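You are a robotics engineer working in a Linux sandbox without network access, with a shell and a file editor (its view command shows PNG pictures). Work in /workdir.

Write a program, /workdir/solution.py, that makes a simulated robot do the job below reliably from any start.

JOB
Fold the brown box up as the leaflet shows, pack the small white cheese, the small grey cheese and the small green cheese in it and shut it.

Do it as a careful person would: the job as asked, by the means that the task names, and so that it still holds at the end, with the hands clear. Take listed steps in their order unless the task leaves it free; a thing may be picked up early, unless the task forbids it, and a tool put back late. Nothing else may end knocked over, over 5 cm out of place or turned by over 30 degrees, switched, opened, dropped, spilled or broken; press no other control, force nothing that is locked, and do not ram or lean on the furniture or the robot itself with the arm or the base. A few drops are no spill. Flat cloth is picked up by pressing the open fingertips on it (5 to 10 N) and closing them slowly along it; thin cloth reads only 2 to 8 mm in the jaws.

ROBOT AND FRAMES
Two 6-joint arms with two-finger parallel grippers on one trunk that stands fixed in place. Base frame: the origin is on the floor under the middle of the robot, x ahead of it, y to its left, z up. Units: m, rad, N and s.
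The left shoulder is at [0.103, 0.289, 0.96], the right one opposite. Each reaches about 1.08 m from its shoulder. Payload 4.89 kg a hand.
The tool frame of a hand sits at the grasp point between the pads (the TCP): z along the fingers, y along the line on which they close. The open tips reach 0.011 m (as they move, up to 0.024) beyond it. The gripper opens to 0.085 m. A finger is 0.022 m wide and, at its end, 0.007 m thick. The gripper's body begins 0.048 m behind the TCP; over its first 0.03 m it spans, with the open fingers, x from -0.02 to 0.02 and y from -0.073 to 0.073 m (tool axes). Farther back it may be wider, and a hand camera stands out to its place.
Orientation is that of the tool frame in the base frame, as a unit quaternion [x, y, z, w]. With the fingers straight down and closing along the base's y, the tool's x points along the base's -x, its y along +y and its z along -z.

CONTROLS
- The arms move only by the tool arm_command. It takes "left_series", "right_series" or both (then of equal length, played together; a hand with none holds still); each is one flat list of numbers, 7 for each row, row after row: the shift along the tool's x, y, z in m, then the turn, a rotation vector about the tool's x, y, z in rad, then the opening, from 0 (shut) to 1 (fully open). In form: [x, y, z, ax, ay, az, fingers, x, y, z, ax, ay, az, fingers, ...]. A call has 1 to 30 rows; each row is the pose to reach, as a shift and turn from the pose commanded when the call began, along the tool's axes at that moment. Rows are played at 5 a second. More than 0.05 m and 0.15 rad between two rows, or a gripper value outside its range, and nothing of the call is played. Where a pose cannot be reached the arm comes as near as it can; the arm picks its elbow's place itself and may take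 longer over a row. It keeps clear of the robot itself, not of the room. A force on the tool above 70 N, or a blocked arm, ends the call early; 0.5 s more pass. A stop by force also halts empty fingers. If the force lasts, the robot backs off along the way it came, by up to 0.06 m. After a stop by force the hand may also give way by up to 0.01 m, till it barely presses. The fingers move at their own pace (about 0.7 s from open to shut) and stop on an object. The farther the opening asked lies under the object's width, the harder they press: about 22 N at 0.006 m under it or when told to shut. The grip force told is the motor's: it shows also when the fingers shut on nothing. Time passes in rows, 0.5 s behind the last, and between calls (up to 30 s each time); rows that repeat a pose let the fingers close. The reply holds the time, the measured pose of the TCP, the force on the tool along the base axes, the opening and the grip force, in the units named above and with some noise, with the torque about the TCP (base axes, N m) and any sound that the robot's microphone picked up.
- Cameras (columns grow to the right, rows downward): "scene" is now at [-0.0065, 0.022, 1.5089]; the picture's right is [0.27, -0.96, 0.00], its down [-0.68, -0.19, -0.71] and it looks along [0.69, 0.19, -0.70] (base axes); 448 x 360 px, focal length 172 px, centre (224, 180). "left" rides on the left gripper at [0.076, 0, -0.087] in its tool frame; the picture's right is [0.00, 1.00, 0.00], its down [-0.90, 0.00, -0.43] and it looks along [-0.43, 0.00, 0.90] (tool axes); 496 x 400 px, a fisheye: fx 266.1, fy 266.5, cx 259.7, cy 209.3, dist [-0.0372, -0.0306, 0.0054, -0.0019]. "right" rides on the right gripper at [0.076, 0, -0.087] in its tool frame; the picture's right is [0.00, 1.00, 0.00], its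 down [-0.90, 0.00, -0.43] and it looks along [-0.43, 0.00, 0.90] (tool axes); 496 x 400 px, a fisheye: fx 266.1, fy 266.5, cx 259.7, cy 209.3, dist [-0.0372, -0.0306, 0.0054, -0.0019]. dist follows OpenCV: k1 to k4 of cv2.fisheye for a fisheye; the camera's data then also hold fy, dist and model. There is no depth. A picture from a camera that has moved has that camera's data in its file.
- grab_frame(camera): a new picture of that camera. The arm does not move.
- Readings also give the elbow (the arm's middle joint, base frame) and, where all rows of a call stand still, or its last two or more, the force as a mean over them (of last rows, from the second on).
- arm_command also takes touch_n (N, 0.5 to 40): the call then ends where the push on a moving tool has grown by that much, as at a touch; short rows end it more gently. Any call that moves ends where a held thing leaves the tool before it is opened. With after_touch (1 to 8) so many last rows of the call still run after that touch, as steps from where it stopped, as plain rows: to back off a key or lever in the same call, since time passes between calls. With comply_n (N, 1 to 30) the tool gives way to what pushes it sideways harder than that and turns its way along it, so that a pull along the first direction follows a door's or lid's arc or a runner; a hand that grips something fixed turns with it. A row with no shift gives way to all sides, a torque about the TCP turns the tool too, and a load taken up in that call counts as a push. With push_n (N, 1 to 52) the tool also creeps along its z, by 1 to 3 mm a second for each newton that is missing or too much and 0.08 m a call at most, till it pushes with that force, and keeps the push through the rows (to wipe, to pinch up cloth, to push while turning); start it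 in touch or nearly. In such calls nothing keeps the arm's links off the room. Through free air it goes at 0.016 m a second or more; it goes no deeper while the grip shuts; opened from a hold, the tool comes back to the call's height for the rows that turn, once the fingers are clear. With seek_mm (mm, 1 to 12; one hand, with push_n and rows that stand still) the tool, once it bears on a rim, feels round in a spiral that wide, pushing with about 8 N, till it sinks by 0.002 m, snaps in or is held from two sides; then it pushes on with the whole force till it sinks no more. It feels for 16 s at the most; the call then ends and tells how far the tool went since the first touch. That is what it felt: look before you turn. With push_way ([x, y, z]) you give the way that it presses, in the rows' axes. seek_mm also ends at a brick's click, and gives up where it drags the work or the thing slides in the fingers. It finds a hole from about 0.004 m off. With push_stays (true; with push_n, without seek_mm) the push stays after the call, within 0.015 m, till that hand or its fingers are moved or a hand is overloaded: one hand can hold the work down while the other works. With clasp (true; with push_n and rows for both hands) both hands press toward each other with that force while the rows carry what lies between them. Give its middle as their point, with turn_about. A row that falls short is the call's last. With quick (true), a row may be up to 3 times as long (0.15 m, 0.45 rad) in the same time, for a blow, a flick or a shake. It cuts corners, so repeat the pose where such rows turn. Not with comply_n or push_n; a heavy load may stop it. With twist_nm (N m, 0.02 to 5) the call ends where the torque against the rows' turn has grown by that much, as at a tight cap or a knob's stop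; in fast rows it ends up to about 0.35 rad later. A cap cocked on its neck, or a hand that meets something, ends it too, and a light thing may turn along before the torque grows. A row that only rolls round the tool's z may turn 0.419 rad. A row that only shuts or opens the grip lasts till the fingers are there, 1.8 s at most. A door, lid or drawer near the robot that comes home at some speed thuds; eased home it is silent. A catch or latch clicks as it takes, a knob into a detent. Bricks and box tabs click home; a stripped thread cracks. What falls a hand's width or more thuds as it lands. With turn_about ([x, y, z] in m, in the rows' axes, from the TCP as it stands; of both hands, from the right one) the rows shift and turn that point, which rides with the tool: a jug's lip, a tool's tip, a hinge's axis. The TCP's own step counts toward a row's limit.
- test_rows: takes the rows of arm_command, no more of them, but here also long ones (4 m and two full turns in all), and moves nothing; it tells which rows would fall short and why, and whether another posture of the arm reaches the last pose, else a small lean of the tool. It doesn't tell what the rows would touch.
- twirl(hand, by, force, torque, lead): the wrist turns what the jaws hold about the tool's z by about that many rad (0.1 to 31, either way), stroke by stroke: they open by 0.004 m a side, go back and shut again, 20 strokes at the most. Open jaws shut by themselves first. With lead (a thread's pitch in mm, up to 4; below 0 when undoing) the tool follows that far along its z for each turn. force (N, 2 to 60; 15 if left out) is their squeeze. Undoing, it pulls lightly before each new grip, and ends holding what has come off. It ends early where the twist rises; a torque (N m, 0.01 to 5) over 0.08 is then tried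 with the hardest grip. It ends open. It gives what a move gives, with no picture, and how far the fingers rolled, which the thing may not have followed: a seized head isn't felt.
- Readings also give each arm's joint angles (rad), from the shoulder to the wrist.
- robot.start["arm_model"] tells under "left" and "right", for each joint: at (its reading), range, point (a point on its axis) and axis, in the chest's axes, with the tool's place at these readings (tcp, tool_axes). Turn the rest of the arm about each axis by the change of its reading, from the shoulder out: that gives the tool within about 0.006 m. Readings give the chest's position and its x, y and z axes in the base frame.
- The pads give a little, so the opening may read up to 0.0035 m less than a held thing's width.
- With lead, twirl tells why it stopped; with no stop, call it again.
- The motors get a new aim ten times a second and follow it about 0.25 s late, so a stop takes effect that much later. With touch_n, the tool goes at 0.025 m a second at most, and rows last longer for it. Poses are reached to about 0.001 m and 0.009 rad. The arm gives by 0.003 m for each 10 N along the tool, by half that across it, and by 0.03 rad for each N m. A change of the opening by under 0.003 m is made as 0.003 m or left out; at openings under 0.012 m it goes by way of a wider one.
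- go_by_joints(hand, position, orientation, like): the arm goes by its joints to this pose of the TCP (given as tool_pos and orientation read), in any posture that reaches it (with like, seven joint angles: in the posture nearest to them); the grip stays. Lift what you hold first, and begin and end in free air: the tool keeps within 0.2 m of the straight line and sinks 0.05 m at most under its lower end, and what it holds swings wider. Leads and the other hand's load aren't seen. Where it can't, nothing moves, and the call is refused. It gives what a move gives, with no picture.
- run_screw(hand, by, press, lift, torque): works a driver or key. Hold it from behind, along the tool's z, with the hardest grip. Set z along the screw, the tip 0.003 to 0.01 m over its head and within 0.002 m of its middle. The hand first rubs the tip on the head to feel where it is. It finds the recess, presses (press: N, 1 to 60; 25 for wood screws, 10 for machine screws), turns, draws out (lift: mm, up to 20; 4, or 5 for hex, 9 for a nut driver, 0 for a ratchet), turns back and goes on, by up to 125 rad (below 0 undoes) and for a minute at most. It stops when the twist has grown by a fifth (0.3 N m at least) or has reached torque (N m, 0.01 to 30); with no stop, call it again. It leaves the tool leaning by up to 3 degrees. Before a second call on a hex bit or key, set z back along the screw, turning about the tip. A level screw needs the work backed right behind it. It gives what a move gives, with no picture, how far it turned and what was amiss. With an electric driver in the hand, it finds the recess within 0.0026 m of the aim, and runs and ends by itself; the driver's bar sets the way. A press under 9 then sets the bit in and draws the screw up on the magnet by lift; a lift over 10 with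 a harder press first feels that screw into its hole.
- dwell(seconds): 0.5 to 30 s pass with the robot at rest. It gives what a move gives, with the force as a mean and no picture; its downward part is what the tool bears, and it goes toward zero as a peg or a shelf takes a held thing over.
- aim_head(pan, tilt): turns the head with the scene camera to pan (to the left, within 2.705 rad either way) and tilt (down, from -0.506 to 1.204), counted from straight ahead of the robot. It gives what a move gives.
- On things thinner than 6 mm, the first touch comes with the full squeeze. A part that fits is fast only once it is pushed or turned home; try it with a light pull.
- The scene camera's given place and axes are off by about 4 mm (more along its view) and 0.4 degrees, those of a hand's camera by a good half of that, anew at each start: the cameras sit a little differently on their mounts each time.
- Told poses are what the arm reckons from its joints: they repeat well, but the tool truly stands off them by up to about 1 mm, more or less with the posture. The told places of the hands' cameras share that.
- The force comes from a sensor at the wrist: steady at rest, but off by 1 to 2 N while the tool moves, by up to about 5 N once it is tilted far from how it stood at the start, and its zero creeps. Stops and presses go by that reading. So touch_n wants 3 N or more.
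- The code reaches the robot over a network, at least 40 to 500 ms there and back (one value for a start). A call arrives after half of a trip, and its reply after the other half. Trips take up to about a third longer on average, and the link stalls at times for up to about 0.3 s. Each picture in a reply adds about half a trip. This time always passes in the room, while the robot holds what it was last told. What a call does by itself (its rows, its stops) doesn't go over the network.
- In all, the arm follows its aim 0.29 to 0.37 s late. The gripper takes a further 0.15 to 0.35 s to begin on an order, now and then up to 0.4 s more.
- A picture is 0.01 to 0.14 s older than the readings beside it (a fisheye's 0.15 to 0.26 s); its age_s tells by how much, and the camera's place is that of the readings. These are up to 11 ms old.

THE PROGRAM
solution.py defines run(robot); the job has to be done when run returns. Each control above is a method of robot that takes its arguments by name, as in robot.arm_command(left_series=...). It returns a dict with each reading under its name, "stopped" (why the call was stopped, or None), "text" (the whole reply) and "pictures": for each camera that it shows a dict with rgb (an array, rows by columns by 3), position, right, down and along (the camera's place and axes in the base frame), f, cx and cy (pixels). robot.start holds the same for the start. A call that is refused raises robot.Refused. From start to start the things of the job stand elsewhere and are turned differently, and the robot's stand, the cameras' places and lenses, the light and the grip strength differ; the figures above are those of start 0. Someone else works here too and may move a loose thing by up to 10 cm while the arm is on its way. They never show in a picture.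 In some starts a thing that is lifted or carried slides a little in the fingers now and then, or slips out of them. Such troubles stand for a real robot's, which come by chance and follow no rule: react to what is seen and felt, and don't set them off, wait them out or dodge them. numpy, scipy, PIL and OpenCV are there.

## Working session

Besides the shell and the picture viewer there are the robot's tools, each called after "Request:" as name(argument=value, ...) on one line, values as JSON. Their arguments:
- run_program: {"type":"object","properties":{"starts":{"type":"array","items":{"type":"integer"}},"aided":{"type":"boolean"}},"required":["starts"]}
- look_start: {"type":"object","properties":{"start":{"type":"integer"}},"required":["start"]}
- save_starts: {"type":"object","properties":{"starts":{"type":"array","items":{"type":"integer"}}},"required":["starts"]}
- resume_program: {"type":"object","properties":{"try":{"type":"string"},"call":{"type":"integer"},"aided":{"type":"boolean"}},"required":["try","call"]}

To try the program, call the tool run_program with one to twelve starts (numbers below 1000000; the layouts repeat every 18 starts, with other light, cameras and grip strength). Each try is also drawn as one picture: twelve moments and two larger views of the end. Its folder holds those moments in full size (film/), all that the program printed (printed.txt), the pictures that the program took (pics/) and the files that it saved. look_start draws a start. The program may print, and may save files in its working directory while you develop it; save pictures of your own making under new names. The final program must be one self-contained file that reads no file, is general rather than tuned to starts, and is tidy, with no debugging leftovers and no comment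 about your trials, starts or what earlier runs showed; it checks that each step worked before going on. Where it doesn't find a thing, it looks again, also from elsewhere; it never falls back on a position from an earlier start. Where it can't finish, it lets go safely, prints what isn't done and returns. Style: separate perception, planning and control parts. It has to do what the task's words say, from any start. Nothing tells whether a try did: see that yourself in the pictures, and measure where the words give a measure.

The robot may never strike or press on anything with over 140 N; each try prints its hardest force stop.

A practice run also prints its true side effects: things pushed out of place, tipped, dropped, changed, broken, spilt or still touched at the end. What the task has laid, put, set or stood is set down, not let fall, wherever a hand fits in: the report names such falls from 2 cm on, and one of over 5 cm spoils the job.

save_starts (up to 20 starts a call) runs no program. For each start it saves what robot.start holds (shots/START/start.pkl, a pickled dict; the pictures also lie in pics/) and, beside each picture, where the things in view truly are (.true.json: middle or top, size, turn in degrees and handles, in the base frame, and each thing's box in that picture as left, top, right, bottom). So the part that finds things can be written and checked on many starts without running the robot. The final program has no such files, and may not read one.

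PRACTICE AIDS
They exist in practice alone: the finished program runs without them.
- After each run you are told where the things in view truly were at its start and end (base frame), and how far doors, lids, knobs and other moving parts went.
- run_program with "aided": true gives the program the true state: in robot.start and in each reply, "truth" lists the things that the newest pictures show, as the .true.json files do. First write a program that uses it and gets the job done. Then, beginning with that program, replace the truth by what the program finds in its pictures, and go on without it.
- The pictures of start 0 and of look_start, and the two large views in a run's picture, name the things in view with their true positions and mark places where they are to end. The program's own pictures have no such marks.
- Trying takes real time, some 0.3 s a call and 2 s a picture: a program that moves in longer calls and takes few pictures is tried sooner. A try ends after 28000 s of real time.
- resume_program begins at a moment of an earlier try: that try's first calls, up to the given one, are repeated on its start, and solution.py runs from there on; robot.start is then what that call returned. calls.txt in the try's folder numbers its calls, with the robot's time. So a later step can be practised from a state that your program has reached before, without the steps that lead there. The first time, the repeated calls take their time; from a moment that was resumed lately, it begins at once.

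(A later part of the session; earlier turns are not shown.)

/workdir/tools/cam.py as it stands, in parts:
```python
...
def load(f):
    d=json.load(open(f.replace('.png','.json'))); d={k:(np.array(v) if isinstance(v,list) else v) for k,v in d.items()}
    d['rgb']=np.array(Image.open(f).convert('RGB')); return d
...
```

```bash
cd /workdir && for f in tools/dry.py tools/kin.py tools/cam.py tools/mont.py tools/ptest.py tools/show.py tools/list_truth.py; do echo "#### $f"; cat $f; done; ls runs; ls runs/034* ; ls shots/14; python3 tools/list_truth.py | head -60
```

```text
#### tools/dry.py
"""kinematic dry run of solution.py: reach, hand-hand clearance, table clearance"""
import sys,pickle,json,glob,numpy as np
sys.path.insert(0,'/workdir/tools')
from kin import *
def seg(a,b,r):
    n=max(2,int(np.linalg.norm(b-a)/0.015)+1); return [(*(a+(b-a)*t),r) for t in np.linspace(0,1,n)]
def tipr(gap): return (np.sqrt(57.5**2-(37-(85.4-gap)/2)**2)-33)*1e-3
def spheres(arm,q,gap):
    p,R,P,A=arm.fk(q); S={}
    lat=P[4]-P[3]; lat/=np.linalg.norm(lat); z=R[:,2]; wc=P[5]-0.1*z
    up=P[2]+lat*0.131
    S['upper']=seg(P[1],up,0.05); S['elbow']=seg(up+lat*0.02,P[2],0.065); S['fore']=seg(P[2],P[3],0.042)
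    d=(wc-P[4])/np.linalg.norm(wc-P[4])
    S['w1']=seg(P[3]-lat*0.02,P[4],0.043); S['w2']=seg(P[4]-0.025*d,wc,0.043); S['w3']=seg(wc-0.025*z,P[5],0.043)
    S['palm']=seg(P[5],p-0.085*z,0.04)
    S['cam']=seg(p+R@[0.04,0,-0.115],p+R@[0.082,0,-0.102],0.024)
    t=tipr(gap); g=gap*5e-4; F=[]
    for s in (1,-1):
        for x in (-0.007,0.007):
            F+=seg(p+R@[x,s*(g+0.004),t-0.004],p+R@[x,s*(g+0.004),t-0.035],0.004)
            F+=seg(p+R@[x,s*(g+0.008),t-0.037],p+R@[x,s*(g+0.022),t-0.05],0.009)
            F+=seg(p+R@[x,s*(g+0.022),t-0.05],p+R@[x,s*0.05,-0.08],0.01)
    S['finger']=F
    names=[k for k,v in S.items() for _ in v]
    return np.array([x for v in S.values() for x in v]),names
class Fake:
    class Refused(Exception): pass
    def __init__(s,start=14,box=None,init=None,verbose=True):
        d=pickle.load(open(f'/workdir/shots/{start}/start.pkl','rb')); s.arms=arms(start); s.verbose=verbose
        th={}
        for f in glob.glob(f'/workdir/shots/{start}/pics/*.true.json'):
            for t in json.load(open(f))['things']:
                if 'moves' not in t: th[t['name']]=t
        if box: th['brown box'].update(centre=[box[0],box[1],0.741],yaw=box[2])
        s.truth=list(th.values()); s.d=d; s.t=0; s.n=0
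        s.q={h:a.at.copy() for h,a in s.arms.items()}; s.gap={h:85. for h in s.q}
        s.cmd={h:s.arms[h].fk(s.q[h])[:2] for h in s.q}; s.start=s.reply(); s.worst=[0,1,1]; s.tag=''
    def place(s,folder,call):
        pass
    def reply(s,stopped=None):
        r=dict(s.d); r.update(clock=s.t,stopped=stopped,text='',truth=s.truth)
        for h in s.q:
            p,R=s.cmd[h]
            r[h+'_tool_pos']=list(p); r[h+'_orientation']=list(Rot.from_matrix(R).as_quat()); r[h+'_finger_gap']=s.gap[h]*1e-3; r[h+'_ft_force']=list(np.random.choice([-20.,20.],3))
            r[h+'_joint angles']=[*s.q[h][:2],0,*s.q[h][2:]]
        return r
    def dwell(s,seconds): s.t+=seconds; s.n+=1; return s.reply()
    def aim_head(s,**k): return s.reply()
    def grab_frame(s,camera): s.n+=1; return s.reply()
    def arm_command(s,left_series=None,right_series=None,**kw):
        ser={h:np.reshape(v,(-1,7)) for h,v in (('left',left_series),('right',right_series)) if v is not None}
        n=len(next(iter(ser.values()))); assert n<=30; c0=dict(s.cmd); s.n+=1; s.t+=n*0.2+0.8
        we=(0,''); wc=(1,''); wt=(1,''); wl=(9,'')
        for k in range(n):
            for h,v in ser.items():
                p=c0[h][0]+c0[h][1]@v[k,:3]; R=c0[h][1]@Rot.from_rotvec(v[k,3:6]).as_matrix()
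                assert np.linalg.norm(p-s.cmd[h][0])<=0.0501 and Rot.from_matrix(R@s.cmd[h][1].T).magnitude()<=0.1501
                s.cmd[h]=(p,R); s.gap[h]=v[k,6]*85; a=s.arms[h]
                s.q[h],e=a.ik(p,R,s.q[h]); we=max(we,(e,h))
                m=np.minimum(s.q[h]-a.rng[:,0],a.rng[:,1]-s.q[h]); wl=min(wl,(m.min(),f'{h[0]}{m.argmin()}'))
            (A,an),(B,bn)=[spheres(s.arms[h],s.q[h],s.gap[h]) for h in ('left','right')]
            D=np.linalg.norm(A[:,None,:3]-B[None,:,:3],axis=2)-A[:,3:]-B[:,3]; i,j=np.unravel_index(D.argmin(),D.shape)
            wc=min(wc,(D.min(),an[i]+'/'+bn[j]))
            for X,nm,h in ((A,an,'L'),(B,bn,'R')):
                z=np.where((X[:,0]>0.56)&(np.array(nm)!='finger'),X[:,2]-X[:,3]-0.74,1); wt=min(wt,(z.min(),h+nm[z.argmin()]))
        bad=we[0]>3e-4 or wc[0]<0.015 or wt[0]<0.01 or wl[0]<0.15
        s.worst=[max(s.worst[0],we[0]),min(s.worst[1],wc[0]),min(s.worst[2],wt[0])]
        if s.verbose>1 or (bad and s.verbose):
            import inspect; fr=[f for f in inspect.stack()[1:] if f.function not in ('move','hold_still')][0]
            print(f'#{s.n} {fr.function}:{fr.lineno} ik {we[0]*1e3:.1f}{we[1][:1]} clear {wc[0]*1e3:.0f} {wc[1]} table {wt[0]*1e3:.0f} {wt[1]} limit {wl[0]:.2f} {wl[1]}',file=sys.stderr)
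        return s.reply('touch' if 'touch_n' in kw else None)
if __name__=='__main__':
    import io,contextlib
    g={'__name__':'sol'}; exec(compile(open('/workdir/solution.py').read(),'solution.py','exec'),g)
    start=int(sys.argv[1]); v=int(sys.argv[2]) if len(sys.argv)>2 else 1
    box=[float(x) for x in sys.argv[3].split(',')] if len(sys.argv)>3 else None
    np.random.seed(int(sys.argv[4]) if len(sys.argv)>4 else 0); f=Fake(start,box,verbose=v)
    with contextlib.redirect_stdout(io.StringIO()): g['run'](f)
    print('calls',f.n,'time',round(f.t),'worst',np.round(np.array(f.worst)*1e3,1))
#### tools/kin.py
import numpy as np, pickle
from scipy.spatial.transform import Rotation as Rot
def rot(a,t):
    K=np.array([[0,-a[2],a[1]],[a[2],0,-a[0]],[-a[1],a[0],0]]); return np.eye(3)+np.sin(t)*K+(1-np.cos(t))*K@K
class Arm:
    def __init__(s,m,chest=(0,0,0.96)):
        idx=[0,1,3,4,5,6]
        s.at=np.array(m['at'])[idx]; s.rng=np.array(m['range'])[idx]; s.pt=np.array(m['point'])[idx]+chest
        s.ax=np.array(m['axis'])[idx]; s.ax/=np.linalg.norm(s.ax,axis=1)[:,None]
        s.tcp=np.array(m['tcp'])+chest; s.R=Rot.from_matrix(np.array(m['tool_axes']).T).as_matrix()
    def fk(s,q):
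        R=np.eye(3); t=np.zeros(3); P=[];A=[]
        for i in range(6):
            p=R@s.pt[i]+t; a=R@s.ax[i]; P.append(p);A.append(a)
            Q=rot(a,q[i]-s.at[i]); R=Q@R; t=Q@(t-p)+p
        return R@s.tcp+t,R@s.R,np.array(P),np.array(A)
    def ik(s,p,R,q=None,it=60):
        q=(s.at if q is None else q).copy()
        for _ in range(it):
            pc,Rc,P,A=s.fk(q); e=np.r_[p-pc,0.3*Rot.from_matrix(R@Rc.T).as_rotvec()]
            if np.linalg.norm(e)<1e-4: break
            J=np.vstack([np.cross(A,pc-P).T,0.3*A.T])
            dq=J.T@np.linalg.solve(J@J.T+1e-4*np.eye(6),e); m=abs(dq).max()
            q=np.clip(q+dq*min(1,0.3/m),s.rng[:,0],s.rng[:,1])
        return q,np.linalg.norm(e)
def arms(start=0):
    d=pickle.load(open(f'/workdir/shots/{start}/start.pkl','rb'))
    return {h:Arm(d['arm_model'][h]) for h in ('left','right')}
#### tools/cam.py
import numpy as np, json, cv2
from PIL import Image
def load(f):
    d=json.load(open(f.replace('.png','.json'))); d={k:(np.array(v) if isinstance(v,list) else v) for k,v in d.items()}
    d['rgb']=np.array(Image.open(f).convert('RGB')); return d
def project(d,P):
    Q=(P-d['position'])@np.column_stack([d['right'],d['down'],d['along']])
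    if 'dist' in d:
        r=np.hypot(Q[...,0],Q[...,1])+1e-12; t=np.arctan2(r,Q[...,2]); k=d['dist']; t2=t*t
        td=t*(1+t2*(k[0]+t2*(k[1]+t2*(k[2]+t2*k[3]))))
        td=np.where(t>1.35,10,td)
        return np.stack([d['cx']+d['f']*td*Q[...,0]/r,d['cy']+d['fy']*td*Q[...,1]/r],-1)
    return np.stack([d['cx']+d['f']*Q[...,0]/Q[...,2],d['cy']+d['f']*Q[...,1]/Q[...,2]],-1)
def rectify(d,o,ex,ey,w,h,res):
    u,v=np.meshgrid(np.arange(w),np.arange(h))
    P=np.asarray(o)+u[...,None]*res*np.asarray(ex)+v[...,None]*res*np.asarray(ey)
    uv=project(d,P).astype(np.float32)
    return cv2.remap(d['rgb'],uv[...,0],uv[...,1],cv2.INTER_CUBIC),uv
#### tools/mont.py
import sys,glob
from PIL import Image, ImageDraw
def mont(fs,out,cols=3,scale=1.3,crop=None):
    ims=[]
    for f in fs:
        im=Image.open(f).convert('RGB')
        if crop: im=im.crop(crop)
        im=im.resize((int(im.width*scale),int(im.height*scale)),Image.LANCZOS)
        im=im.point(lambda v:int(255*(v/255)**0.75))
        ImageDraw.Draw(im).text((3,3),f.split('/')[-1],fill=(255,255,0)); ims.append(im)
    w=max(i.width for i in ims); h=max(i.height for i in ims); cols=min(cols,len(ims))
    M=Image.new('RGB',(w*cols,h*((len(ims)+cols-1)//cols)))
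    for k,i in enumerate(ims): M.paste(i,((k%cols)*w,(k//cols)*h))
    M.save(out)
if __name__=='__main__':
    run=sorted(glob.glob(f'runs/{sys.argv[1]}*'))[-1]
    fs=[f for f in sorted(glob.glob(run+'/pics/*.png')) if '/000_' not in f]
    sl=eval('slice('+sys.argv[2].replace(':',',')+')') if len(sys.argv)>2 else slice(None)
    fs=fs[sl]; print(len(fs))
    mont(fs,'view/a.png',int(sys.argv[3]) if len(sys.argv)>3 else 3,float(sys.argv[4]) if len(sys.argv)>4 else 1.0)
#### tools/ptest.py
import sys,pickle,json,glob,time,numpy as np
exec(open('/workdir/src/1_geometry.py').read()+open('/workdir/src/2_perception.py').read())
def truth(s):
    th={}
    for f in glob.glob(f'/workdir/shots/{s}/pics/*.true.json'):
        for t in json.load(open(f))['things']: th[t['name']]=t
    return th
if __name__=='__main__':
  for s in map(int,sys.argv[1:]) if len(sys.argv)>1 else range(18):
    d=pickle.load(open(f'/workdir/shots/{s}/start.pkl','rb')); th=truth(s); t0=time.time()
    V=[View(h,d['pictures'][h],np.zeros(6)) for h in HANDS]
    T=Table(V)
    for v in V: v.table=T
    b=th['brown box']; tb=Frame(*b['centre'][:2],np.radians(b['yaw']+90))
    g=search_box(V,frame_at((0.8,-0.1)),{},300,180); g=Frame(g.x,g.y,g.heading); f=fit_box(V,g,{},list(PANELS))
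    e=lambda q:None if q is None else (np.round(tb.local(q.origin)[:2],1).tolist(),round(np.degrees(tb.turn_to(q)),1))
    out=f'{s} table {T.front:.3f} {T.left:.3f} {T.right:.3f} rough {e(g)} fit {e(f)} '
    for k in CHEESES:
        c=np.array(th[f'small {k} cheese']['centre'][:2])
        r=[find_cheese(v,k,np.array([0.85,0.1]),400) for v in V]
        out+=f' {k}:'+','.join('-' if q is None else f'{np.linalg.norm(q-c)*1e3:.0f}' for q in r)
    print(out,f'{time.time()-t0:.1f}s')
#### tools/show.py
import sys,glob
sys.path.insert(0,'/workdir/tools')
from mont import mont
run=sorted(glob.glob(f'/workdir/runs/{sys.argv[1]}*'))[-1]
fs=sorted(glob.glob(run+'/pics/*.png'))
fs=fs[eval('slice('+sys.argv[2].replace(':',',').replace(',,',',None,')+(' None' if sys.argv[2].endswith(':') else '')+')')]
print([f.split('/')[-1] for f in fs])
mont(fs,'/workdir/view/a.png',int(sys.argv[3]) if len(sys.argv)>3 else 3,float(sys.argv[4]) if len(sys.argv)>4 else 1.0)
#### tools/list_truth.py
import json,glob,pickle
for s in range(18):
    th={}
    for f in glob.glob(f'shots/{s}/pics/*.true.json'):
        for t in json.load(open(f))['things']: th[t['name']]=t
    d=pickle.load(open(f'shots/{s}/start.pkl','rb'))
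    print(s,d['left_tool_pos'],d['right_tool_pos'],d['chest position'],d['head pan, tilt'])
    for n,t in th.items():
        if 'moves' not in t: print('    ',n,t.get('centre',t.get('top')),t['size'],t['yaw'])
    if s==0:
        for n,t in th.items():
            if 'moves' in t: print(t)
002_start2
003_start2
004_start1
005_start1
006_start1
007_start1
008_start14
009_start14
010_start14
011_start14
012_start14
013_start14
014_start14
015_start14
016_start14
017_start14
018_start14
019_start14
020_start14
021_start14
022_start14
023_start14
024_start14
025_start14
026_start14
027_start14
028_start14
029_start14
030_start14
031_start14
032_start14
033_start14
034_start14
035_start8
calls.txt
film
film.png
pics
printed.txt
solution.py
pics
start.pkl
0 [0.5286, 0.4336, 1.0062] [0.5538, -0.0875, 0.9864] [-0.0001, -0.0, 0.96] [0.271, 0.777]
     brown box [0.849, 0.042, 0.741] [0.173, 0.163, 0.003] 164.0
     small white cheese [0.683, 0.216, 0.749] [0.054, 0.054, 0.018] -79.0
     brown box inside [0.848, 0.04, 0.743] [0.146, 0.126] 164.0
     small grey cheese [0.802, 0.312, 0.749] [0.054, 0.054, 0.018] 140.0
     small green cheese [0.935, 0.286, 0.749] [0.054, 0.054, 0.018] -61.0
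{'name': 'brown box right lid wing', 'centre': [0.693, -0.132, 0.741], 'handles': [[0.676, -0.139, 0.741]], 'moves': 'turns', 'axis': [0.28, 0.96, 0.0], 'pivot': [0.712, -0.134, 0.741], 'now': 0.0, 'shut_open': [90.0, 0.0], 'box': [13, 222, 45, 252]}
{'name': 'brown box right back ear', 'centre': [0.713, -0.029, 0.741], 'handles': [[0.711, -0.05, 0.741]], 'moves': 'turns', 'axis': [-0.96, 0.28, 0.0], 'pivot': [0.719, -0.002, 0.741], 'now': 0.0, 'shut_open': [90.0, 0.0], 'box': [41, 236, 60, 257]}
{'name': 'brown box right side', 'centre': [0.742, 0.073, 0.741], 'moves': 'turns', 'axis': [0.28, 0.96, 0.0], 'pivot': [0.766, 0.066, 0.741], 'now': 0.0, 'shut_open': [90.0, 0.0], 'box': [56, 240, 117, 283]}
{'name': 'brown box lid', 'centre': [0.791, -0.157, 0.741], 'moves': 'turns', 'axis': [-0.96, 0.28, 0.0], 'pivot': [0.812, -0.084, 0.741], 'now': 0.0, 'shut_open': [90.0, 0.0], 'box': [13, 233, 59, 299]}
{'name': 'brown box lid flap', 'centre': [0.764, -0.25, 0.741], 'handles': [[0.76, -0.262, 0.741]], 'moves': 'turns', 'axis': [-0.96, 0.28, 0.0], 'pivot': [0.77, -0.23, 0.741], 'now': 0.0, 'shut_open': [90.0, 0.0], 'box': [7, 233, 26, 277]}
{'name': 'brown box back wall', 'centre': [0.819, -0.06, 0.741], 'moves': 'turns', 'axis': [-0.96, 0.28, 0.0], 'pivot': [0.826, -0.036, 0.741], 'now': -0.0, 'shut_open': [90.0, 0.0], 'box': [45, 251, 71, 306]}
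{'name': 'brown box right front ear', 'centre': [0.772, 0.176, 0.741], 'handles': [[0.782, 0.197, 0.741]], 'moves': 'turns', 'axis': [0.96, -0.28, 0.0], 'pivot': [0.763, 0.148, 0.741], 'now': -0.0, 'shut_open': [90.0, 0.0], 'box': [114, 266, 132, 286]}
{'name': 'brown box left lid wing', 'centre': [0.887, -0.188, 0.741], 'handles': [[0.897, -0.203, 0.741]], 'moves': 'turns', 'axis': [-0.28, -0.96, 0.0], 'pivot': [0.87, -0.18, 0.741], 'now': 0.0, 'shut_open': [90.0, 0.0], 'box': [27, 280, 59, 305]}
{'name': 'brown box left back ear', 'centre': [0.926, -0.091, 0.741], 'handles': [[0.91, -0.108, 0.741]], 'moves': 'turns', 'axis': [-0.96, 0.28, 0.0], 'pivot': [0.934, -0.064, 0.741], 'now': 0.0, 'shut_open': [90.0, 0.0], 'box': [58, 300, 66, 310]}
1 [0.6334, 0.3294, 0.9879] [0.5775, -0.1354, 1.0334] [-0.0002, 0.0001, 0.96] [0.183, 0.756]
     brown box [0.817, -0.061, 0.741] [0.173, 0.163, 0.003] -175.0
     small white cheese [0.675, 0.325, 0.749] [0.054, 0.054, 0.018] 68.0
     brown box inside [0.818, -0.063, 0.743] [0.146, 0.126] -175.0
     small grey cheese [0.921, 0.363, 0.749] [0.054, 0.054, 0.018] 90.0
     small green cheese [0.927, 0.251, 0.749] [0.054, 0.054, 0.018] 88.0
2 [0.6099, 0.2476, 1.0439] [0.6612, -0.3011, 1.0495] [0.0002, -0.0001, 0.9601] [0.028, 0.763]
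     brown box [0.837, -0.155, 0.741] [0.173, 0.163, 0.003] -162.0
     small white cheese [0.724, 0.049, 0.749] [0.054, 0.054, 0.018] 84.0
     brown box inside [0.837, -0.157, 0.743] [0.146, 0.126] -162.0
     small grey cheese [0.865, 0.132, 0.749] [0.054, 0.054, 0.018] -65.0
     small green cheese [0.829, 0.232, 0.749] [0.054, 0.054, 0.018] -26.0
3 [0.6545, 0.3948, 1.0032] [0.5509, -0.1046, 1.0084] [-0.0001, -0.0001, 0.9602] [0.164, 0.7]
     brown box [0.73, 0.013, 0.741] [0.173, 0.163, 0.003] -164.0
     small white cheese [0.652, 0.215, 0.749] [0.054, 0.054, 0.018] 48.0
     brown box inside [0.73, 0.011, 0.743] [0.146, 0.126] -164.0
     small grey cheese [0.952, 0.074, 0.749] [0.054, 0.054, 0.018] 24.0
     small green cheese [0.915, 0.205, 0.749] [0.054, 0.054, 0.018] -173.0
4 [0.5067, 0.2396, 1.0738] [0.614, -0.1207, 1.0126] [-0.0001, -0.0001, 0.9601] [0.141, 0.792]
     brown box [0.752, -0.058, 0.741] [0.173, 0.163, 0.003] -158.0
     small white cheese [0.761, 0.202, 0.749] [0.054, 0.054, 0.018] -169.0
     brown box inside [0.753, -0.06, 0.743] [0.146, 0.126] -158.0
     small grey cheese [0.884, 0.177, 0.749] [0.054, 0.054, 0.018] 57.0
     small green cheese [0.76, 0.314, 0.749] [0.054, 0.054, 0.018] -148.0
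5 [0.611, 0.2961, 1.0156] [0.662, -0.2998, 0.9906] [0.0001, 0.0, 0.9601] [0.223, 0.534]
     brown box [0.78, -0.139, 0.741] [0.173, 0.163, 0.003] -172.0
     small white cheese [1.054, 0.163, 0.749] [0.054, 0.054, 0.018] 167.0
     brown box inside [0.781, -0.14, 0.743] [0.146, 0.126] -172.0
     small grey cheese [0.736, 0.109, 0.749] [0.054, 0.054, 0.018] -17.0
     small green cheese [0.943, 0.004, 0.749] [0.054, 0.054, 0.018] 6.0
6 [0.552, 0.3087, 1.0429] [0.5638, -0.2096, 1.015] [-0.0001, -0.0001, 0.9601] [0.131, 0.742]
     brown box [0.756, -0.168, 0.741] [0.173, 0.163, 0.003] -177.0
     small white cheese [0.747, 0.215, 0.749] [0.054, 0.054, 0.018] -67.0
     brown box inside [0.757, -0.169, 0.743] [0.146, 0.126] -177.0
     small grey cheese [0.832, 0.158, 0.749] [0.054, 0.054, 0.018] 162.0
     small green cheese [1.048, 0.081, 0.749] [0.054, 0.054, 0.018] 65.0
7 [0.7152, 0.3341, 0.9787] [0.5843, -0.1557, 1.0263] [0.0002, -0.0001, 0.96] [0.211, 0.689]
     brown box [0.837, -0.118, 0.741] [0.173, 0.163, 0.003] 162.0
     small white cheese [0.701, 0.189, 0.749] [0.054, 0.054, 0.018] 138.0
     brown box inside [0.836, -0.12, 0.743] [0.146, 0.126] 162.0
     small grey cheese [0.86, 0.137, 0.749] [0.054, 0.054, 0.018] 77.0
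     small green cheese [0.828, 0.267, 0.749] [0.054, 0.054, 0.018] -87.0
8 [0.6453, 0.1836, 0.9808] [0.6397, -0.2561, 1.0306] [-0.0, -0.0001, 0.96] [-0.017, 0.73]
     brown box [0.849, -0.238, 0.741] [0.173, 0.163, 0.003] 13.0
     small white cheese [0.877, 0.202, 0.749] [0.054, 0.054, 0.018] -86.0Exception ignored on flushing sys.stdout:
BrokenPipeError: [Errno 32] Broken pipe
```

View /workdir/runs/034_start14/film.png

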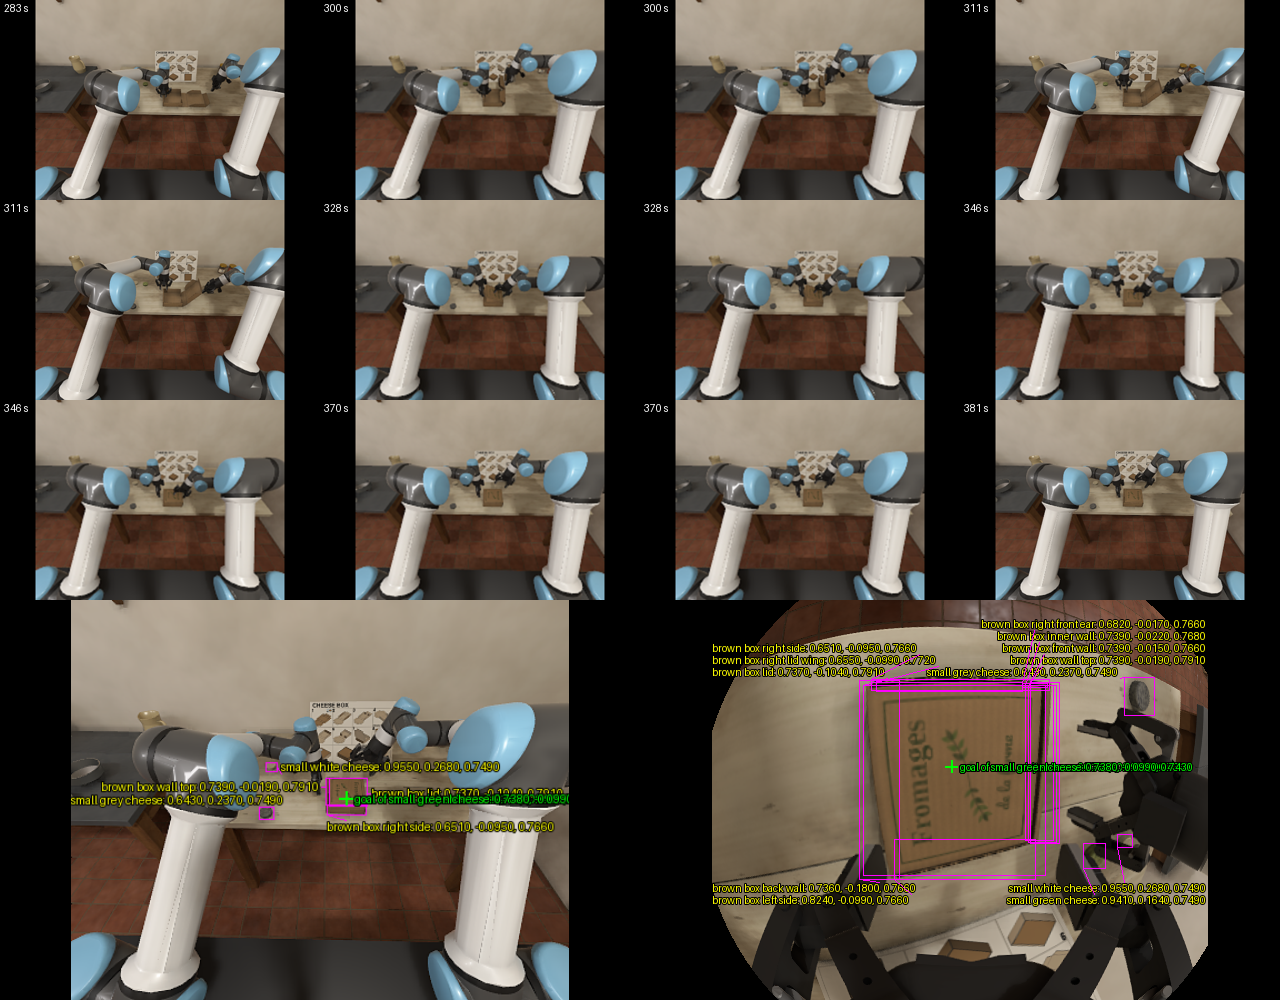

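```bash
cd /workdir && ls view; cat runs/034_start14/printed.txt | cut -c1-220 | head -50; python3 - <<'E'
import json,glob,pickle,numpy as np
for s in range(18):
    th={}
    for f in glob.glob(f'shots/{s}/pics/*.true.json'):
        for t in json.load(open(f))['things']: th[t['name']]=t
    b=th['brown box']
    print(s,'box',b['centre'][:2],b['yaw'],*[(k[6:-7],th[k]['centre'][:2]) for k in ('small white cheese','small grey cheese','small green cheese')],[ (n,t.get('centre')) for n,t in th.items() if 'box' not in n and 'cheese' not in n])
E
```

```text
a.png
b.png
m0.png
m1.png
321.2 120 |R(0.3 73.1 112.6) e(0.3 0.3 0.7) F(1.0 1.3 1.9) g85/0 | Rbe=93 bw=91 lid=28 flap=48 Rw=86 Lw=85 B(0 0 1) 0,0
322.9 155 |R(0.5 49.4 62.6) e(0.4 0.6 0.7) F(1.1 2.1 1.5) g86/0 | Rbe=93 bw=91 lid=62 flap=48 Rw=87 Lw=87 B(0 -1 1) 0,0
324.6 at flap |L(0.0 -90.9 108.4) e(-0.0 -0.1 0.6) F(-0.8 1.1 2.2) g85/0 |R(0.5 48.9 62.5) e(0.5 0.1 0.7) F(0.9 0.1 2.0) g85/0 | Rbe=93 bw=91 lid=62 flap=53 Rw=87 Lw=87 B(-1 -4 1) 0,0
325.6 157 58 |L(0.2 -87.7 92.5) e(0.1 0.0 0.6) F(-0.6 1.2 3.8) g85/1 |R(0.2 48.6 61.5) e(0.2 -0.1 0.6) F(1.0 0.3 0.6) g85/0 | Rbe=93 bw=91 lid=66 flap=59 Rw=87 Lw=87 B(0 2 1) 0,0
326.9 160 72 |L(0.5 -86.2 79.9) e(0.5 -0.2 0.0) F(-1.7 -0.4 2.8) g85/1 |R(-0.2 48.5 58.8) e(-0.1 0.3 1.1) F(0.6 2.3 2.0) g85/0 | Rbe=93 bw=90 lid=70 flap=69 Rw=87 Lw=87 B(0 4 1) 0,0
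328.2 160 90 |L(0.0 -79.0 78.1) e(0.0 0.2 0.6) F(-1.3 -2.7 2.6) g85/1 |R(-0.2 48.8 58.6) e(-0.2 0.6 0.9) F(0.1 3.4 1.9) g85/0 | Rbe=93 bw=90 lid=70 flap=88 Rw=87 Lw=87 B(0 3 1) 0,0
329.4 160 104 |L(0.5 -73.1 78.1) e(0.5 -0.4 0.9) F(-0.2 -3.0 2.5) g85/1 |R(-0.1 48.9 58.5) e(-0.1 0.7 0.8) F(0.3 4.0 1.6) g85/0 | Rbe=93 bw=88 lid=71 flap=101 Rw=87 Lw=87 B(0 3 1) 0,0
330.5 165 100 |L(0.8 -76.3 65.3) e(0.8 -0.0 0.8) F(-0.5 -1.8 2.7) g85/0 |R(0.1 48.4 54.4) e(0.2 1.0 1.7) F(0.5 3.5 2.7) g85/0 | Rbe=93 bw=89 lid=75 flap=99 Rw=87 Lw=87 B(0 3 1) 0,0
331.6 168.5 96 |L(0.7 -78.8 56.5) e(0.7 -0.2 1.0) F(-1.1 -1.9 1.6) g85/1 |R(0.1 47.1 50.8) e(0.1 0.3 1.5) F(0.6 4.0 2.5) g85/0 | Rbe=93 bw=90 lid=78 flap=97 Rw=87 Lw=87 B(0 3 1) 0,0
332.7 171 |L(0.9 -78.9 55.4) e(0.9 -0.3 -0.1) F(-0.8 -2.3 0.0) g85/0 |R(-0.1 46.9 48.7) e(-0.1 0.6 2.8) F(1.5 3.6 6.3) g86/0 | Rbe=93 bw=90 lid=78 flap=96 Rw=87 Lw=87 B(0 3 1) 0,0
333.8 174 |L(1.1 -78.6 55.1) e(1.1 -0.1 -0.2) F(0.1 -1.5 -0.3) g85/0 |R(-0.2 47.0 46.3) e(-0.2 1.1 3.4) F(1.2 3.7 7.0) g86/1 | Rbe=93 bw=89 lid=81 flap=95 Rw=87 Lw=87 B(0 3 1) 0,0
335.0 flap let go |L(0.1 -110.5 68.6) e(0.2 0.4 0.4) F(-0.2 0.4 0.7) g85/0 |R(-0.0 46.1 44.1) e(0.0 0.3 1.3) F(0.2 1.2 2.1) g85/0 | Rbe=90 bw=87 lid=85 flap=92 Rw=87 Lw=87 B(0 0 1) 0,0
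336.1 177 |R(-0.0 45.0 40.9) e(0.0 -0.5 1.1) F(0.4 0.3 3.3) g85/0 | Rbe=89 bw=87 lid=88 flap=90 Rw=88 Lw=88 B(0 -1 1) 0,0
337.2 180 |R(0.2 44.9 38.2) e(0.1 -0.2 1.5) F(0.7 -0.4 4.2) g85/0 | Rbe=90 bw=87 lid=90 flap=89 Rw=88 Lw=88 B(0 -1 1) 0,0
338.3 182 |R(0.1 44.6 36.1) e(0.0 -0.5 2.0) F(0.4 -0.1 4.1) g85/1 | Rbe=90 bw=87 lid=92 flap=87 Rw=88 Lw=88 B(0 -1 1) 0,0
345.0 held |R(0.4 44.8 35.2) e(0.3 -0.3 1.1) F(0.9 -0.1 3.5) g85/0 | Rbe=90 bw=87 lid=92 flap=87 Rw=88 Lw=88 B(0 0 1) 0,0
346.3 ease |R(0.2 50.6 41.0) e(0.2 -0.1 0.5) F(0.8 0.2 0.5) g85/0 | Rbe=90 bw=87 lid=92 flap=87 Rw=88 Lw=88 B(0 1 1) 0,0
348.1 off |R(0.7 50.6 161.3) e(0.7 0.0 0.8) F(1.1 0.6 0.3) g85/0 | bw=87 lid=92 flap=87 Rw=88 Lw=88 B(0 1 1) 0,0
358.8 later |R(0.7 50.7 161.2) e(0.6 0.1 0.7) F(1.2 0.9 0.0) g85/0 | bw=87 lid=92 flap=87 Rw=88 Lw=88 B(0 1 1) 0,0
369.5 later |R(0.7 50.7 161.2) e(0.6 0.1 0.7) F(0.6 0.9 -0.3) g85/0 | bw=87 lid=92 flap=87 Rw=88 Lw=88 B(0 1 1) 0,0
380.2 later |R(0.7 50.7 161.2) e(0.6 0.1 0.7) F(0.8 0.8 0.1) g85/0 | bw=87 lid=92 flap=87 Rw=88 Lw=88 B(0 1 1) 0,0
0 box [0.849, 0.042] 164.0 ('white', [0.683, 0.216]) ('grey', [0.802, 0.312]) ('green', [0.935, 0.286]) []
1 box [0.817, -0.061] -175.0 ('white', [0.675, 0.325]) ('grey', [0.921, 0.363]) ('green', [0.927, 0.251]) []
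2 box [0.837, -0.155] -162.0 ('white', [0.724, 0.049]) ('grey', [0.865, 0.132]) ('green', [0.829, 0.232]) []
3 box [0.73, 0.013] -164.0 ('white', [0.652, 0.215]) ('grey', [0.952, 0.074]) ('green', [0.915, 0.205]) []
4 box [0.752, -0.058] -158.0 ('white', [0.761, 0.202]) ('grey', [0.884, 0.177]) ('green', [0.76, 0.314]) []
5 box [0.78, -0.139] -172.0 ('white', [1.054, 0.163]) ('grey', [0.736, 0.109]) ('green', [0.943, 0.004]) []
6 box [0.756, -0.168] -177.0 ('white', [0.747, 0.215]) ('grey', [0.832, 0.158]) ('green', [1.048, 0.081]) []
7 box [0.837, -0.118] 162.0 ('white', [0.701, 0.189]) ('grey', [0.86, 0.137]) ('green', [0.828, 0.267]) []
8 box [0.849, -0.238] 13.0 ('white', [0.877, 0.202]) ('grey', [0.998, 0.025]) ('green', [0.991, 0.115]) []
9 box [0.774, -0.073] 166.0 ('white', [0.976, 0.031]) ('grey', [0.963, 0.202]) ('green', [0.746, 0.209]) []
10 box [0.737, -0.012] -151.0 ('white', [0.908, 0.174]) ('grey', [0.743, 0.311]) ('green', [0.8, 0.211]) []
11 box [0.754, -0.111] 156.0 ('white', [0.822, 0.148]) ('grey', [0.969, -0.112]) ('green', [1.026, -0.016]) []
12 box [0.759, -0.224] -153.0 ('white', [0.862, 0.153]) ('grey', [0.715, 0.098]) ('green', [0.944, 0.041]) []
13 box [0.748, -0.277] 180.0 ('white', [0.677, -0.023]) ('grey', [0.886, -0.037]) ('green', [0.887, 0.104]) []
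14 box [0.775, -0.041] -177.0 ('white', [0.955, 0.268]) ('grey', [0.643, 0.237]) ('green', [0.941, 0.164]) []
15 box [0.804, -0.12] -177.0 ('white', [0.674, 0.124]) ('grey', [0.87, 0.156]) ('green', [0.993, 0.048]) []
16 box [0.827, -0.189] -175.0 ('white', [0.76, 0.154]) ('grey', [0.872, 0.131]) ('green', [0.991, 0.129]) []
17 box [0.743, -0.251] -158.0 ('white', [0.713, 0.155]) ('grey', [0.759, 0.043]) ('green', [0.614, 0.053]) []
```

```bash
cd /workdir && ls runs/032_start14/pics | head; cat runs/*/printed.txt | grep -E '^\s+(>>|STOP)' | sed -E 's/[0-9]+(\.[0-9]+)?/N/g' | sort | uniq -c | sort -rn | head -30; grep -E 'gap |set' runs/032_start14/printed.txt | cut -c1-150; head -5 runs/032_start14/calls.txt; python3 tools/ptest.py | cut -c1-200
```

```text
216_scene.json
216_scene.png
236_right.json
236_right.png
     40     >> stops so far: N, the hardest at N N
      9     >> right hand out of reach, approached as far as the arm can: row N (row N: joint N at its end (N is at the shoulder); short by N m and N
      7     >> stopped in row N (right hand): the force on the tool changed by as much as was asked; the commanded pose now lies on the row's lin
      7     >> left hand out of reach, approached as far as the arm can: row N (row N: joint N at its end (N is at the shoulder); short by N m and N 
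      3     >> stopped in row N (right hand): the force on the tool changed by as much as was asked; the commanded pose now lies on the row's line, as far 
      3     >> stopped in row N (left hand): the force on the tool changed by as much as was asked; the commanded pose now lies on the row's line, as far a
      3     >> stopped in row N (left hand): the force on the tool changed by as much as was asked; the commanded pose now lies on the row's line
      2     STOP stopped in row N (left hand): the held thing left the tool; the commanded pose is now the measured one
      1     STOP stopped in row N (left hand): the force on the tool passed its limit at N N (the readings are from after the stop); the commanded pose is now the mea
      1     >> taken
      1     >> stopped in row N (right hand): the force on the tool changed by as much as was asked; the commanded pose now lies on the row's line, as far along as the tool got
      1     >> stopped in row N (left hand): the force on the tool changed by as much as was asked; the commanded pose now lies on the row's line, as far along as the tool got
      1     >> left hand out of reach, approached as far as the arm can: row N (row N: joint N at its end (N is at the shoulder); short by N m and N
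      1     >> heard: click, click
308.6 gap 57 |L(-211.3 -366.5 6.5) e(-1.0 0.9 -0.0) F(0.5 0.0 0.7) g58/0 B(-1 0 2) 0,0
310.3 gap 54 |L(-211.7 -366.9 6.9) e(-1.4 0.6 0.4) F(0.2 0.3 0.9) g54/0 B(-1 0 2) 0,0
312.0 gap 51 |L(-211.8 -366.9 6.4) e(-1.6 0.6 -0.2) F(0.4 -0.6 0.8) g52/2 B(-1 0 2) 0,0
317.4 set |L(-37.2 -10.3 8.6) e(0.0 0.0 0.0) F(0.6 0.5 1.5) g52/3 B(-1 0 1) 0,0
325.2 gap 57 |L(101.1 -330.4 3.2) e(-0.0 0.5 0.2) F(0.5 0.3 0.3) g57/0 B(-1 0 1) 0,0
326.9 gap 54 |L(101.1 -330.4 2.6) e(-0.0 0.5 -0.4) F(-0.0 0.9 -0.3) g54/0 B(-1 0 1) 0,0
328.5 gap 51 |L(101.0 -330.5 3.5) e(-0.1 0.4 0.1) F(0.1 0.2 -0.2) g53/4 B(-1 0 1) 0,0
333.2 set |L(38.2 -9.4 6.4) e(0.0 0.0 0.0) F(-0.3 0.4 1.6) g53/4 B(-1 0 1) 0,0
341.2 gap 57 |L(-199.0 -262.6 6.2) e(-1.0 0.5 -0.3) F(1.0 0.3 1.2) g58/0 B(-1 0 1) 0,0
342.9 gap 54 |L(-199.3 -262.6 5.5) e(-1.3 0.5 -1.0) F(1.2 0.3 1.6) g54/0 B(-1 0 1) 0,0
344.6 gap 51 |L(-199.5 -262.8 5.9) e(-1.6 0.3 -0.8) F(1.1 0.3 1.1) g52/2 B(-1 0 1) 0,0
350.8 set |L(-0.2 42.0 8.7) e(0.0 0.0 0.0) F(-0.9 1.3 2.6) g52/3 B(-1 0 1) 0,0
1 3.6 s arm_command
2 5.1 s arm_command
3 6.5 s arm_command
4 8.0 s arm_command
5 10.3 s arm_command
0 table 0.624 0.549 -0.535 rough ([0.4, 2.2], np.float64(0.0)) fit None  white:5,8 grey:14,24 green:19,- 2.0s
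1 table 0.632 0.550 -0.583 rough ([-2.7, 3.3], np.float64(1.0)) fit ([-0.6, 3.1], np.float64(0.1))  white:2,5 grey:12,24 green:10,21 1.9s
2 table 0.640 0.399 -0.749 rough ([-3.8, -1.9], np.float64(0.0)) fit None  white:10,3 grey:17,15 green:13,16 1.8s
3 table 0.582 0.501 -0.553 rough ([3.3, 4.3], np.float64(2.0)) fit ([1.1, 3.4], np.float64(0.3))  white:8,7 grey:-,22 green:-,- 2.0s
4 table 0.586 0.551 -0.569 rough ([-3.0, 3.4], np.float64(0.0)) fit ([-0.2, -0.0], np.float64(0.8))  white:3,1 grey:13,- green:9,12 2.0s
5 table 0.634 0.454 -0.747 rough ([0.1, 1.0], np.float64(0.0)) fit ([0.2, 0.3], np.float64(0.4))  white:5,421 grey:10,18 green:-,- 1.8s
6 table 0.580 0.452 -0.658 rough ([0.2, 4.0], np.float64(1.0)) fit None  white:9,12 grey:-,25 green:-,- 2.0s
7 table 0.632 0.498 -0.605 rough ([0.3, 2.2], np.float64(0.0)) fit ([3.0, 0.2], np.float64(0.5))  white:6,6 grey:-,- green:11,17 2.1s
8 table 0.636 0.404 -0.704 rough ([-2.5, -2.6], np.float64(1.0)) fit ([-2.2, 1.6], np.float64(0.2))  white:4,402 grey:17,- green:13,- 1.9s
9 table 0.586 0.502 -0.654 rough ([2.2, -0.5], np.float64(0.0)) fit None  white:88,13 grey:-,- green:8,18 2.1s
10 table 0.580 0.553 -0.636 rough ([-4.2, 6.9], np.float64(-1.0)) fit ([0.8, 5.3], np.float64(-0.0))  white:3,279 grey:9,23 green:11,18 1.9s
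11 table 0.578 0.399 -0.655 rough ([1.4, 1.7], np.float64(0.0)) fit ([3.6, 0.4], np.float64(0.1))  white:11,10 grey:-,21 green:30,21 1.9s
12 table 0.588 0.403 -0.839 rough ([0.9, 4.0], np.float64(1.0)) fit ([0.3, 2.6], np.float64(0.5))  white:3,4 grey:5,18 green:10,16 1.9s
13 table 0.580 0.350 -0.777 rough ([4.0, 3.0], np.float64(0.0)) fit ([1.6, -1.1], np.float64(0.2))  white:5,4 grey:-,16 green:14,18 1.8s
14 table 0.588 0.497 -0.688 rough ([-0.8, 3.0], np.float64(-1.0)) fit ([0.8, 1.9], np.float64(-0.4))  white:6,16 grey:4,- green:-,24 2.0s
15 table 0.578 0.400 -0.629 rough ([0.2, 4.0], np.float64(-1.0)) fit None  white:6,5 grey:16,- green:22,- 1.9s
16 table 0.590 0.453 -0.788 rough ([-0.7, 3.1], np.float64(-1.0)) fit ([-0.4, 1.4], np.float64(-0.0))  white:3,7 grey:16,19 green:-,20 1.9s
17 table 0.594 0.348 -0.833 rough ([0.9, 5.0], np.float64(0.0)) fit ([-4.4, 0.5], np.float64(0.0))  white:3,483 grey:4,11 green:1,10 1.8s
```

```bash
cd /workdir && cut -c1-260 runs/026_start14/printed.txt | tail -32
```

```text
61.0 to 70 |L(116.4 0.4 36.8) e(1.8 0.5 1.1) F(5.8 -0.2 2.1) g0/23 | Rs=64 Ls=79 B(-3 1 1) 0,0
62.5 to 100 |L(94.1 0.6 34.3) e(1.9 0.8 1.6) F(4.8 -1.6 3.5) g0/23 | Rs=93 Ls=79 B(-3 1 1) 0,0
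64.4 to 146.0 |L(71.1 0.6 19.5) e(0.9 0.6 4.2) F(6.2 -0.1 8.5) g0/23 | Rs=137 Ls=79 Rfe=-4 Rbe=-4 B(-3 1 1) 0,0
71.2 released |L(124.8 0.1 85.5) e(0.3 0.1 0.2) F(1.3 0.0 1.3) g0/27 | Rs=79 Ls=79 B(-3 1 1) 0,0
78.6 holding |R(-0.1 39.9 6.4) e(0.4 0.3 -0.7) F(3.2 -2.6 36.8) g0/23 | Rs=79 Ls=79 B(-0 0 1) 0,0
83.0 ear 90 |L(52.2 -87.9 17.0) e(0.7 -0.3 -0.2) F(0.4 -0.9 0.3) g0/26 | Rs=87 Ls=79 Rfe=96 B(-0 0 1) 0,0
84.9 ear 150 |L(58.0 -54.5 16.7) e(0.5 -0.2 0.5) F(-0.1 -0.3 0.5) g0/26 | Rs=78 Ls=79 Rfe=148 B(-0 0 1) 0,0
90.7 ear off |L(69.5 -113.6 74.7) e(0.7 -0.2 0.3) F(0.2 0.1 0.5) g0/27 | Rs=76 Ls=79 Rfe=84 B(-0 0 1) 0,0
95.3 ear 90 |L(-50.9 -87.9 17.8) e(0.7 -0.3 0.6) F(-0.6 -0.9 0.3) g0/27 | Rs=76 Ls=86 Rfe=84 Lfe=96 B(-0 0 1) 0,0
97.2 ear 150 |L(-56.6 -53.9 16.9) e(0.9 0.4 0.7) F(-0.2 -0.8 0.5) g0/26 | Rs=76 Ls=78 Rfe=84 Lfe=145 B(-0 0 1) 0,0
103.0 ear off |L(-68.5 -113.6 74.5) e(0.5 -0.2 0.1) F(0.1 0.4 0.6) g0/27 | Rs=76 Ls=76 Rfe=84 Lfe=83 B(-0 0 1) 0,0
109.1 edge True True floor -0.1 out 48.3 |L(0.3 -189.8 -0.1) e(0.0 0.0 0.0) F(1.5 -0.9 1.3) g0/26 | Rs=76 Ls=76 Rfe=84 Lfe=83 B(-0 0 1) 0,0
111.0 nudged |L(-0.4 -168.2 39.0) e(-0.4 -4.3 4.3) F(1.5 -10.9 7.8) g0/26 | Rs=76 Ls=76 Rfe=84 Lfe=83 wt=15 iw=39 B(-0 1 1) 0,0
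112.2 down |L(0.1 -194.3 1.4) e(0.1 0.6 0.5) F(0.1 0.5 0.4) g0/27 | Rs=76 Ls=76 Rfe=84 Lfe=82 iw=15 B(-0 1 1) 0,0
115.7 inner wall over |L(-0.2 -107.8 8.6) e(-0.2 0.0 2.8) F(2.4 -3.9 7.1) g0/26 | Rs=76 Ls=76 Rfe=84 Lfe=82 wt=18 iw=155 B(-1 2 1) 0,0
122.1 inner wall creased |L(0.2 -165.6 84.7) e(0.3 0.4 -0.1) F(0.2 -0.1 0.4) g0/26 | Rs=76 Ls=76 Rfe=84 Lfe=82 wt=8 iw=90 B(-1 2 1) 0,0
125.7 front wall pried |L(0.1 -87.1 30.0) e(0.1 -3.3 0.3) F(1.1 -9.6 1.9) g86/2 | Rs=76 Ls=76 Rfe=84 Lfe=82 fw=24 wt=10 iw=90 B(-1 2 1) 0,0
127.6 to 70 |L(-0.1 -57.7 61.8) e(-0.0 -0.1 1.0) F(0.6 -1.6 2.1) g85/1 | Rs=76 Ls=76 Rfe=84 Lfe=83 fw=69 wt=9 iw=88 B(-1 2 1) 0,0
128.8 to 89 |L(0.2 -43.3 67.8) e(0.2 -0.2 1.3) F(-0.7 -2.8 3.6) g85/2 | Rs=76 Ls=76 Rfe=95 Lfe=95 fw=87 wt=7 iw=80 B(-1 2 1) 0,0
131.3 over |L(0.6 -67.1 55.4) e(0.8 -0.0 0.6) F(0.4 -0.3 2.7) g34/1 | Rs=77 Ls=77 Rfe=89 Lfe=89 fw=87 wt=6 iw=78 B(-1 2 1) 0,0
133.4 upright |L(-0.2 -62.1 53.0) e(-0.0 2.0 8.9) F(2.0 0.4 15.1) g36/4 | Rs=79 Ls=79 Rfe=93 Lfe=93 fw=91 wt=5 iw=92 B(-1 2 1) 0,0
134.5 34 |L(-0.3 -62.8 44.4) e(-0.1 1.4 10.2) F(1.7 -1.2 17.7) g37/7 | Rs=81 Ls=81 Rfe=90 Lfe=90 fw=90 wt=8 iw=104 B(-1 2 1) 0,0
136.3 20 |L(-0.4 -67.0 40.3) e(0.0 0.0 0.0) F(1.3 0.8 6.6) g34/1 | Rs=82 Ls=82 Rfe=90 Lfe=90 fw=89 wt=17 iw=106 B(-1 2 1) 0,0
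    STOP stopped in row 2 (left hand): the held thing left the tool; the commanded pose is now the measured one
138.2 aside |L(35.3 -72.8 31.6) e(-6.2 5.0 11.2) F(-12.8 12.1 20.4) g36/8 | Rs=84 Ls=84 Rfe=89 Lfe=89 fw=89 wt=23 iw=114 B(1 -1 1) 0,0
140.9 sandwich |L(38.5 -77.8 22.6) e(-3.0 0.8 3.6) F(-5.5 1.3 8.9) g13/24 | Rs=87 Ls=87 Rfe=90 Lfe=90 fw=90 wt=48 iw=124 B(1 -1 1) 0,0
146.5 touch |L(39.5 -78.9 20.8) e(-2.2 -0.2 1.8) F(0.3 -0.7 2.6) g9/15 |R(-42.7 -77.5 55.7) e(0.0 0.0 0.0) F(-0.1 -0.5 2.6) g0/27 | Rs=88 Ls=88 Rfe=90 Lfe=90 fw=90 wt=59 iw=120 B(2 -1 1) 0,0
148.6 press 15 |L(39.6 -78.8 20.8) e(-2.0 -0.2 1.8) F(1.6 -0.7 1.6) g9/14 |R(-42.3 -77.6 54.8) e(0.4 0.0 -0.9) F(-2.7 -0.1 15.7) g0/23 | Rs=88 Ls=88 Rfe=90 Lfe=90 fw=90 wt=60 iw=120 B(3 -1 2) 0,0
150.6 press 25 |L(39.8 -78.8 20.7) e(-1.8 -0.2 1.7) F(0.1 -0.2 -0.2) g9/15 |R(-42.2 -77.7 54.6) e(0.5 -0.1 -1.1) F(-2.7 0.6 24.7) g0/23 | Rs=88 Ls=88 Rfe=90 Lfe=90 fw=90 wt=60 iw=119 B(3 -1 2) 0,0
152.7 press 35 |L(39.9 -78.9 20.7) e(-1.7 -0.3 1.7) F(0.2 -1.0 -0.8) g9/14 |R(-42.2 -77.8 54.4) e(0.6 -0.2 -1.3) F(-2.4 1.2 34.1) g0/23 | Rs=88 Ls=88 Rfe=90 Lfe=90 fw=90 wt=61 iw=118 B(3 -1 2) 0,0
154.8 press 45 |L(39.9 -79.1 20.6) e(-1.7 -0.5 1.6) F(0.6 -2.3 -1.4) g10/15 |R(-42.1 -77.3 52.5) e(0.8 0.3 -3.2) F(-2.5 4.9 43.3) g0/23 | Rs=89 Ls=89 Rfe=90 Lfe=90 fw=90 wt=81 iw=100 B(3 -1 2) 0,1
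    >> heard: click, click
```

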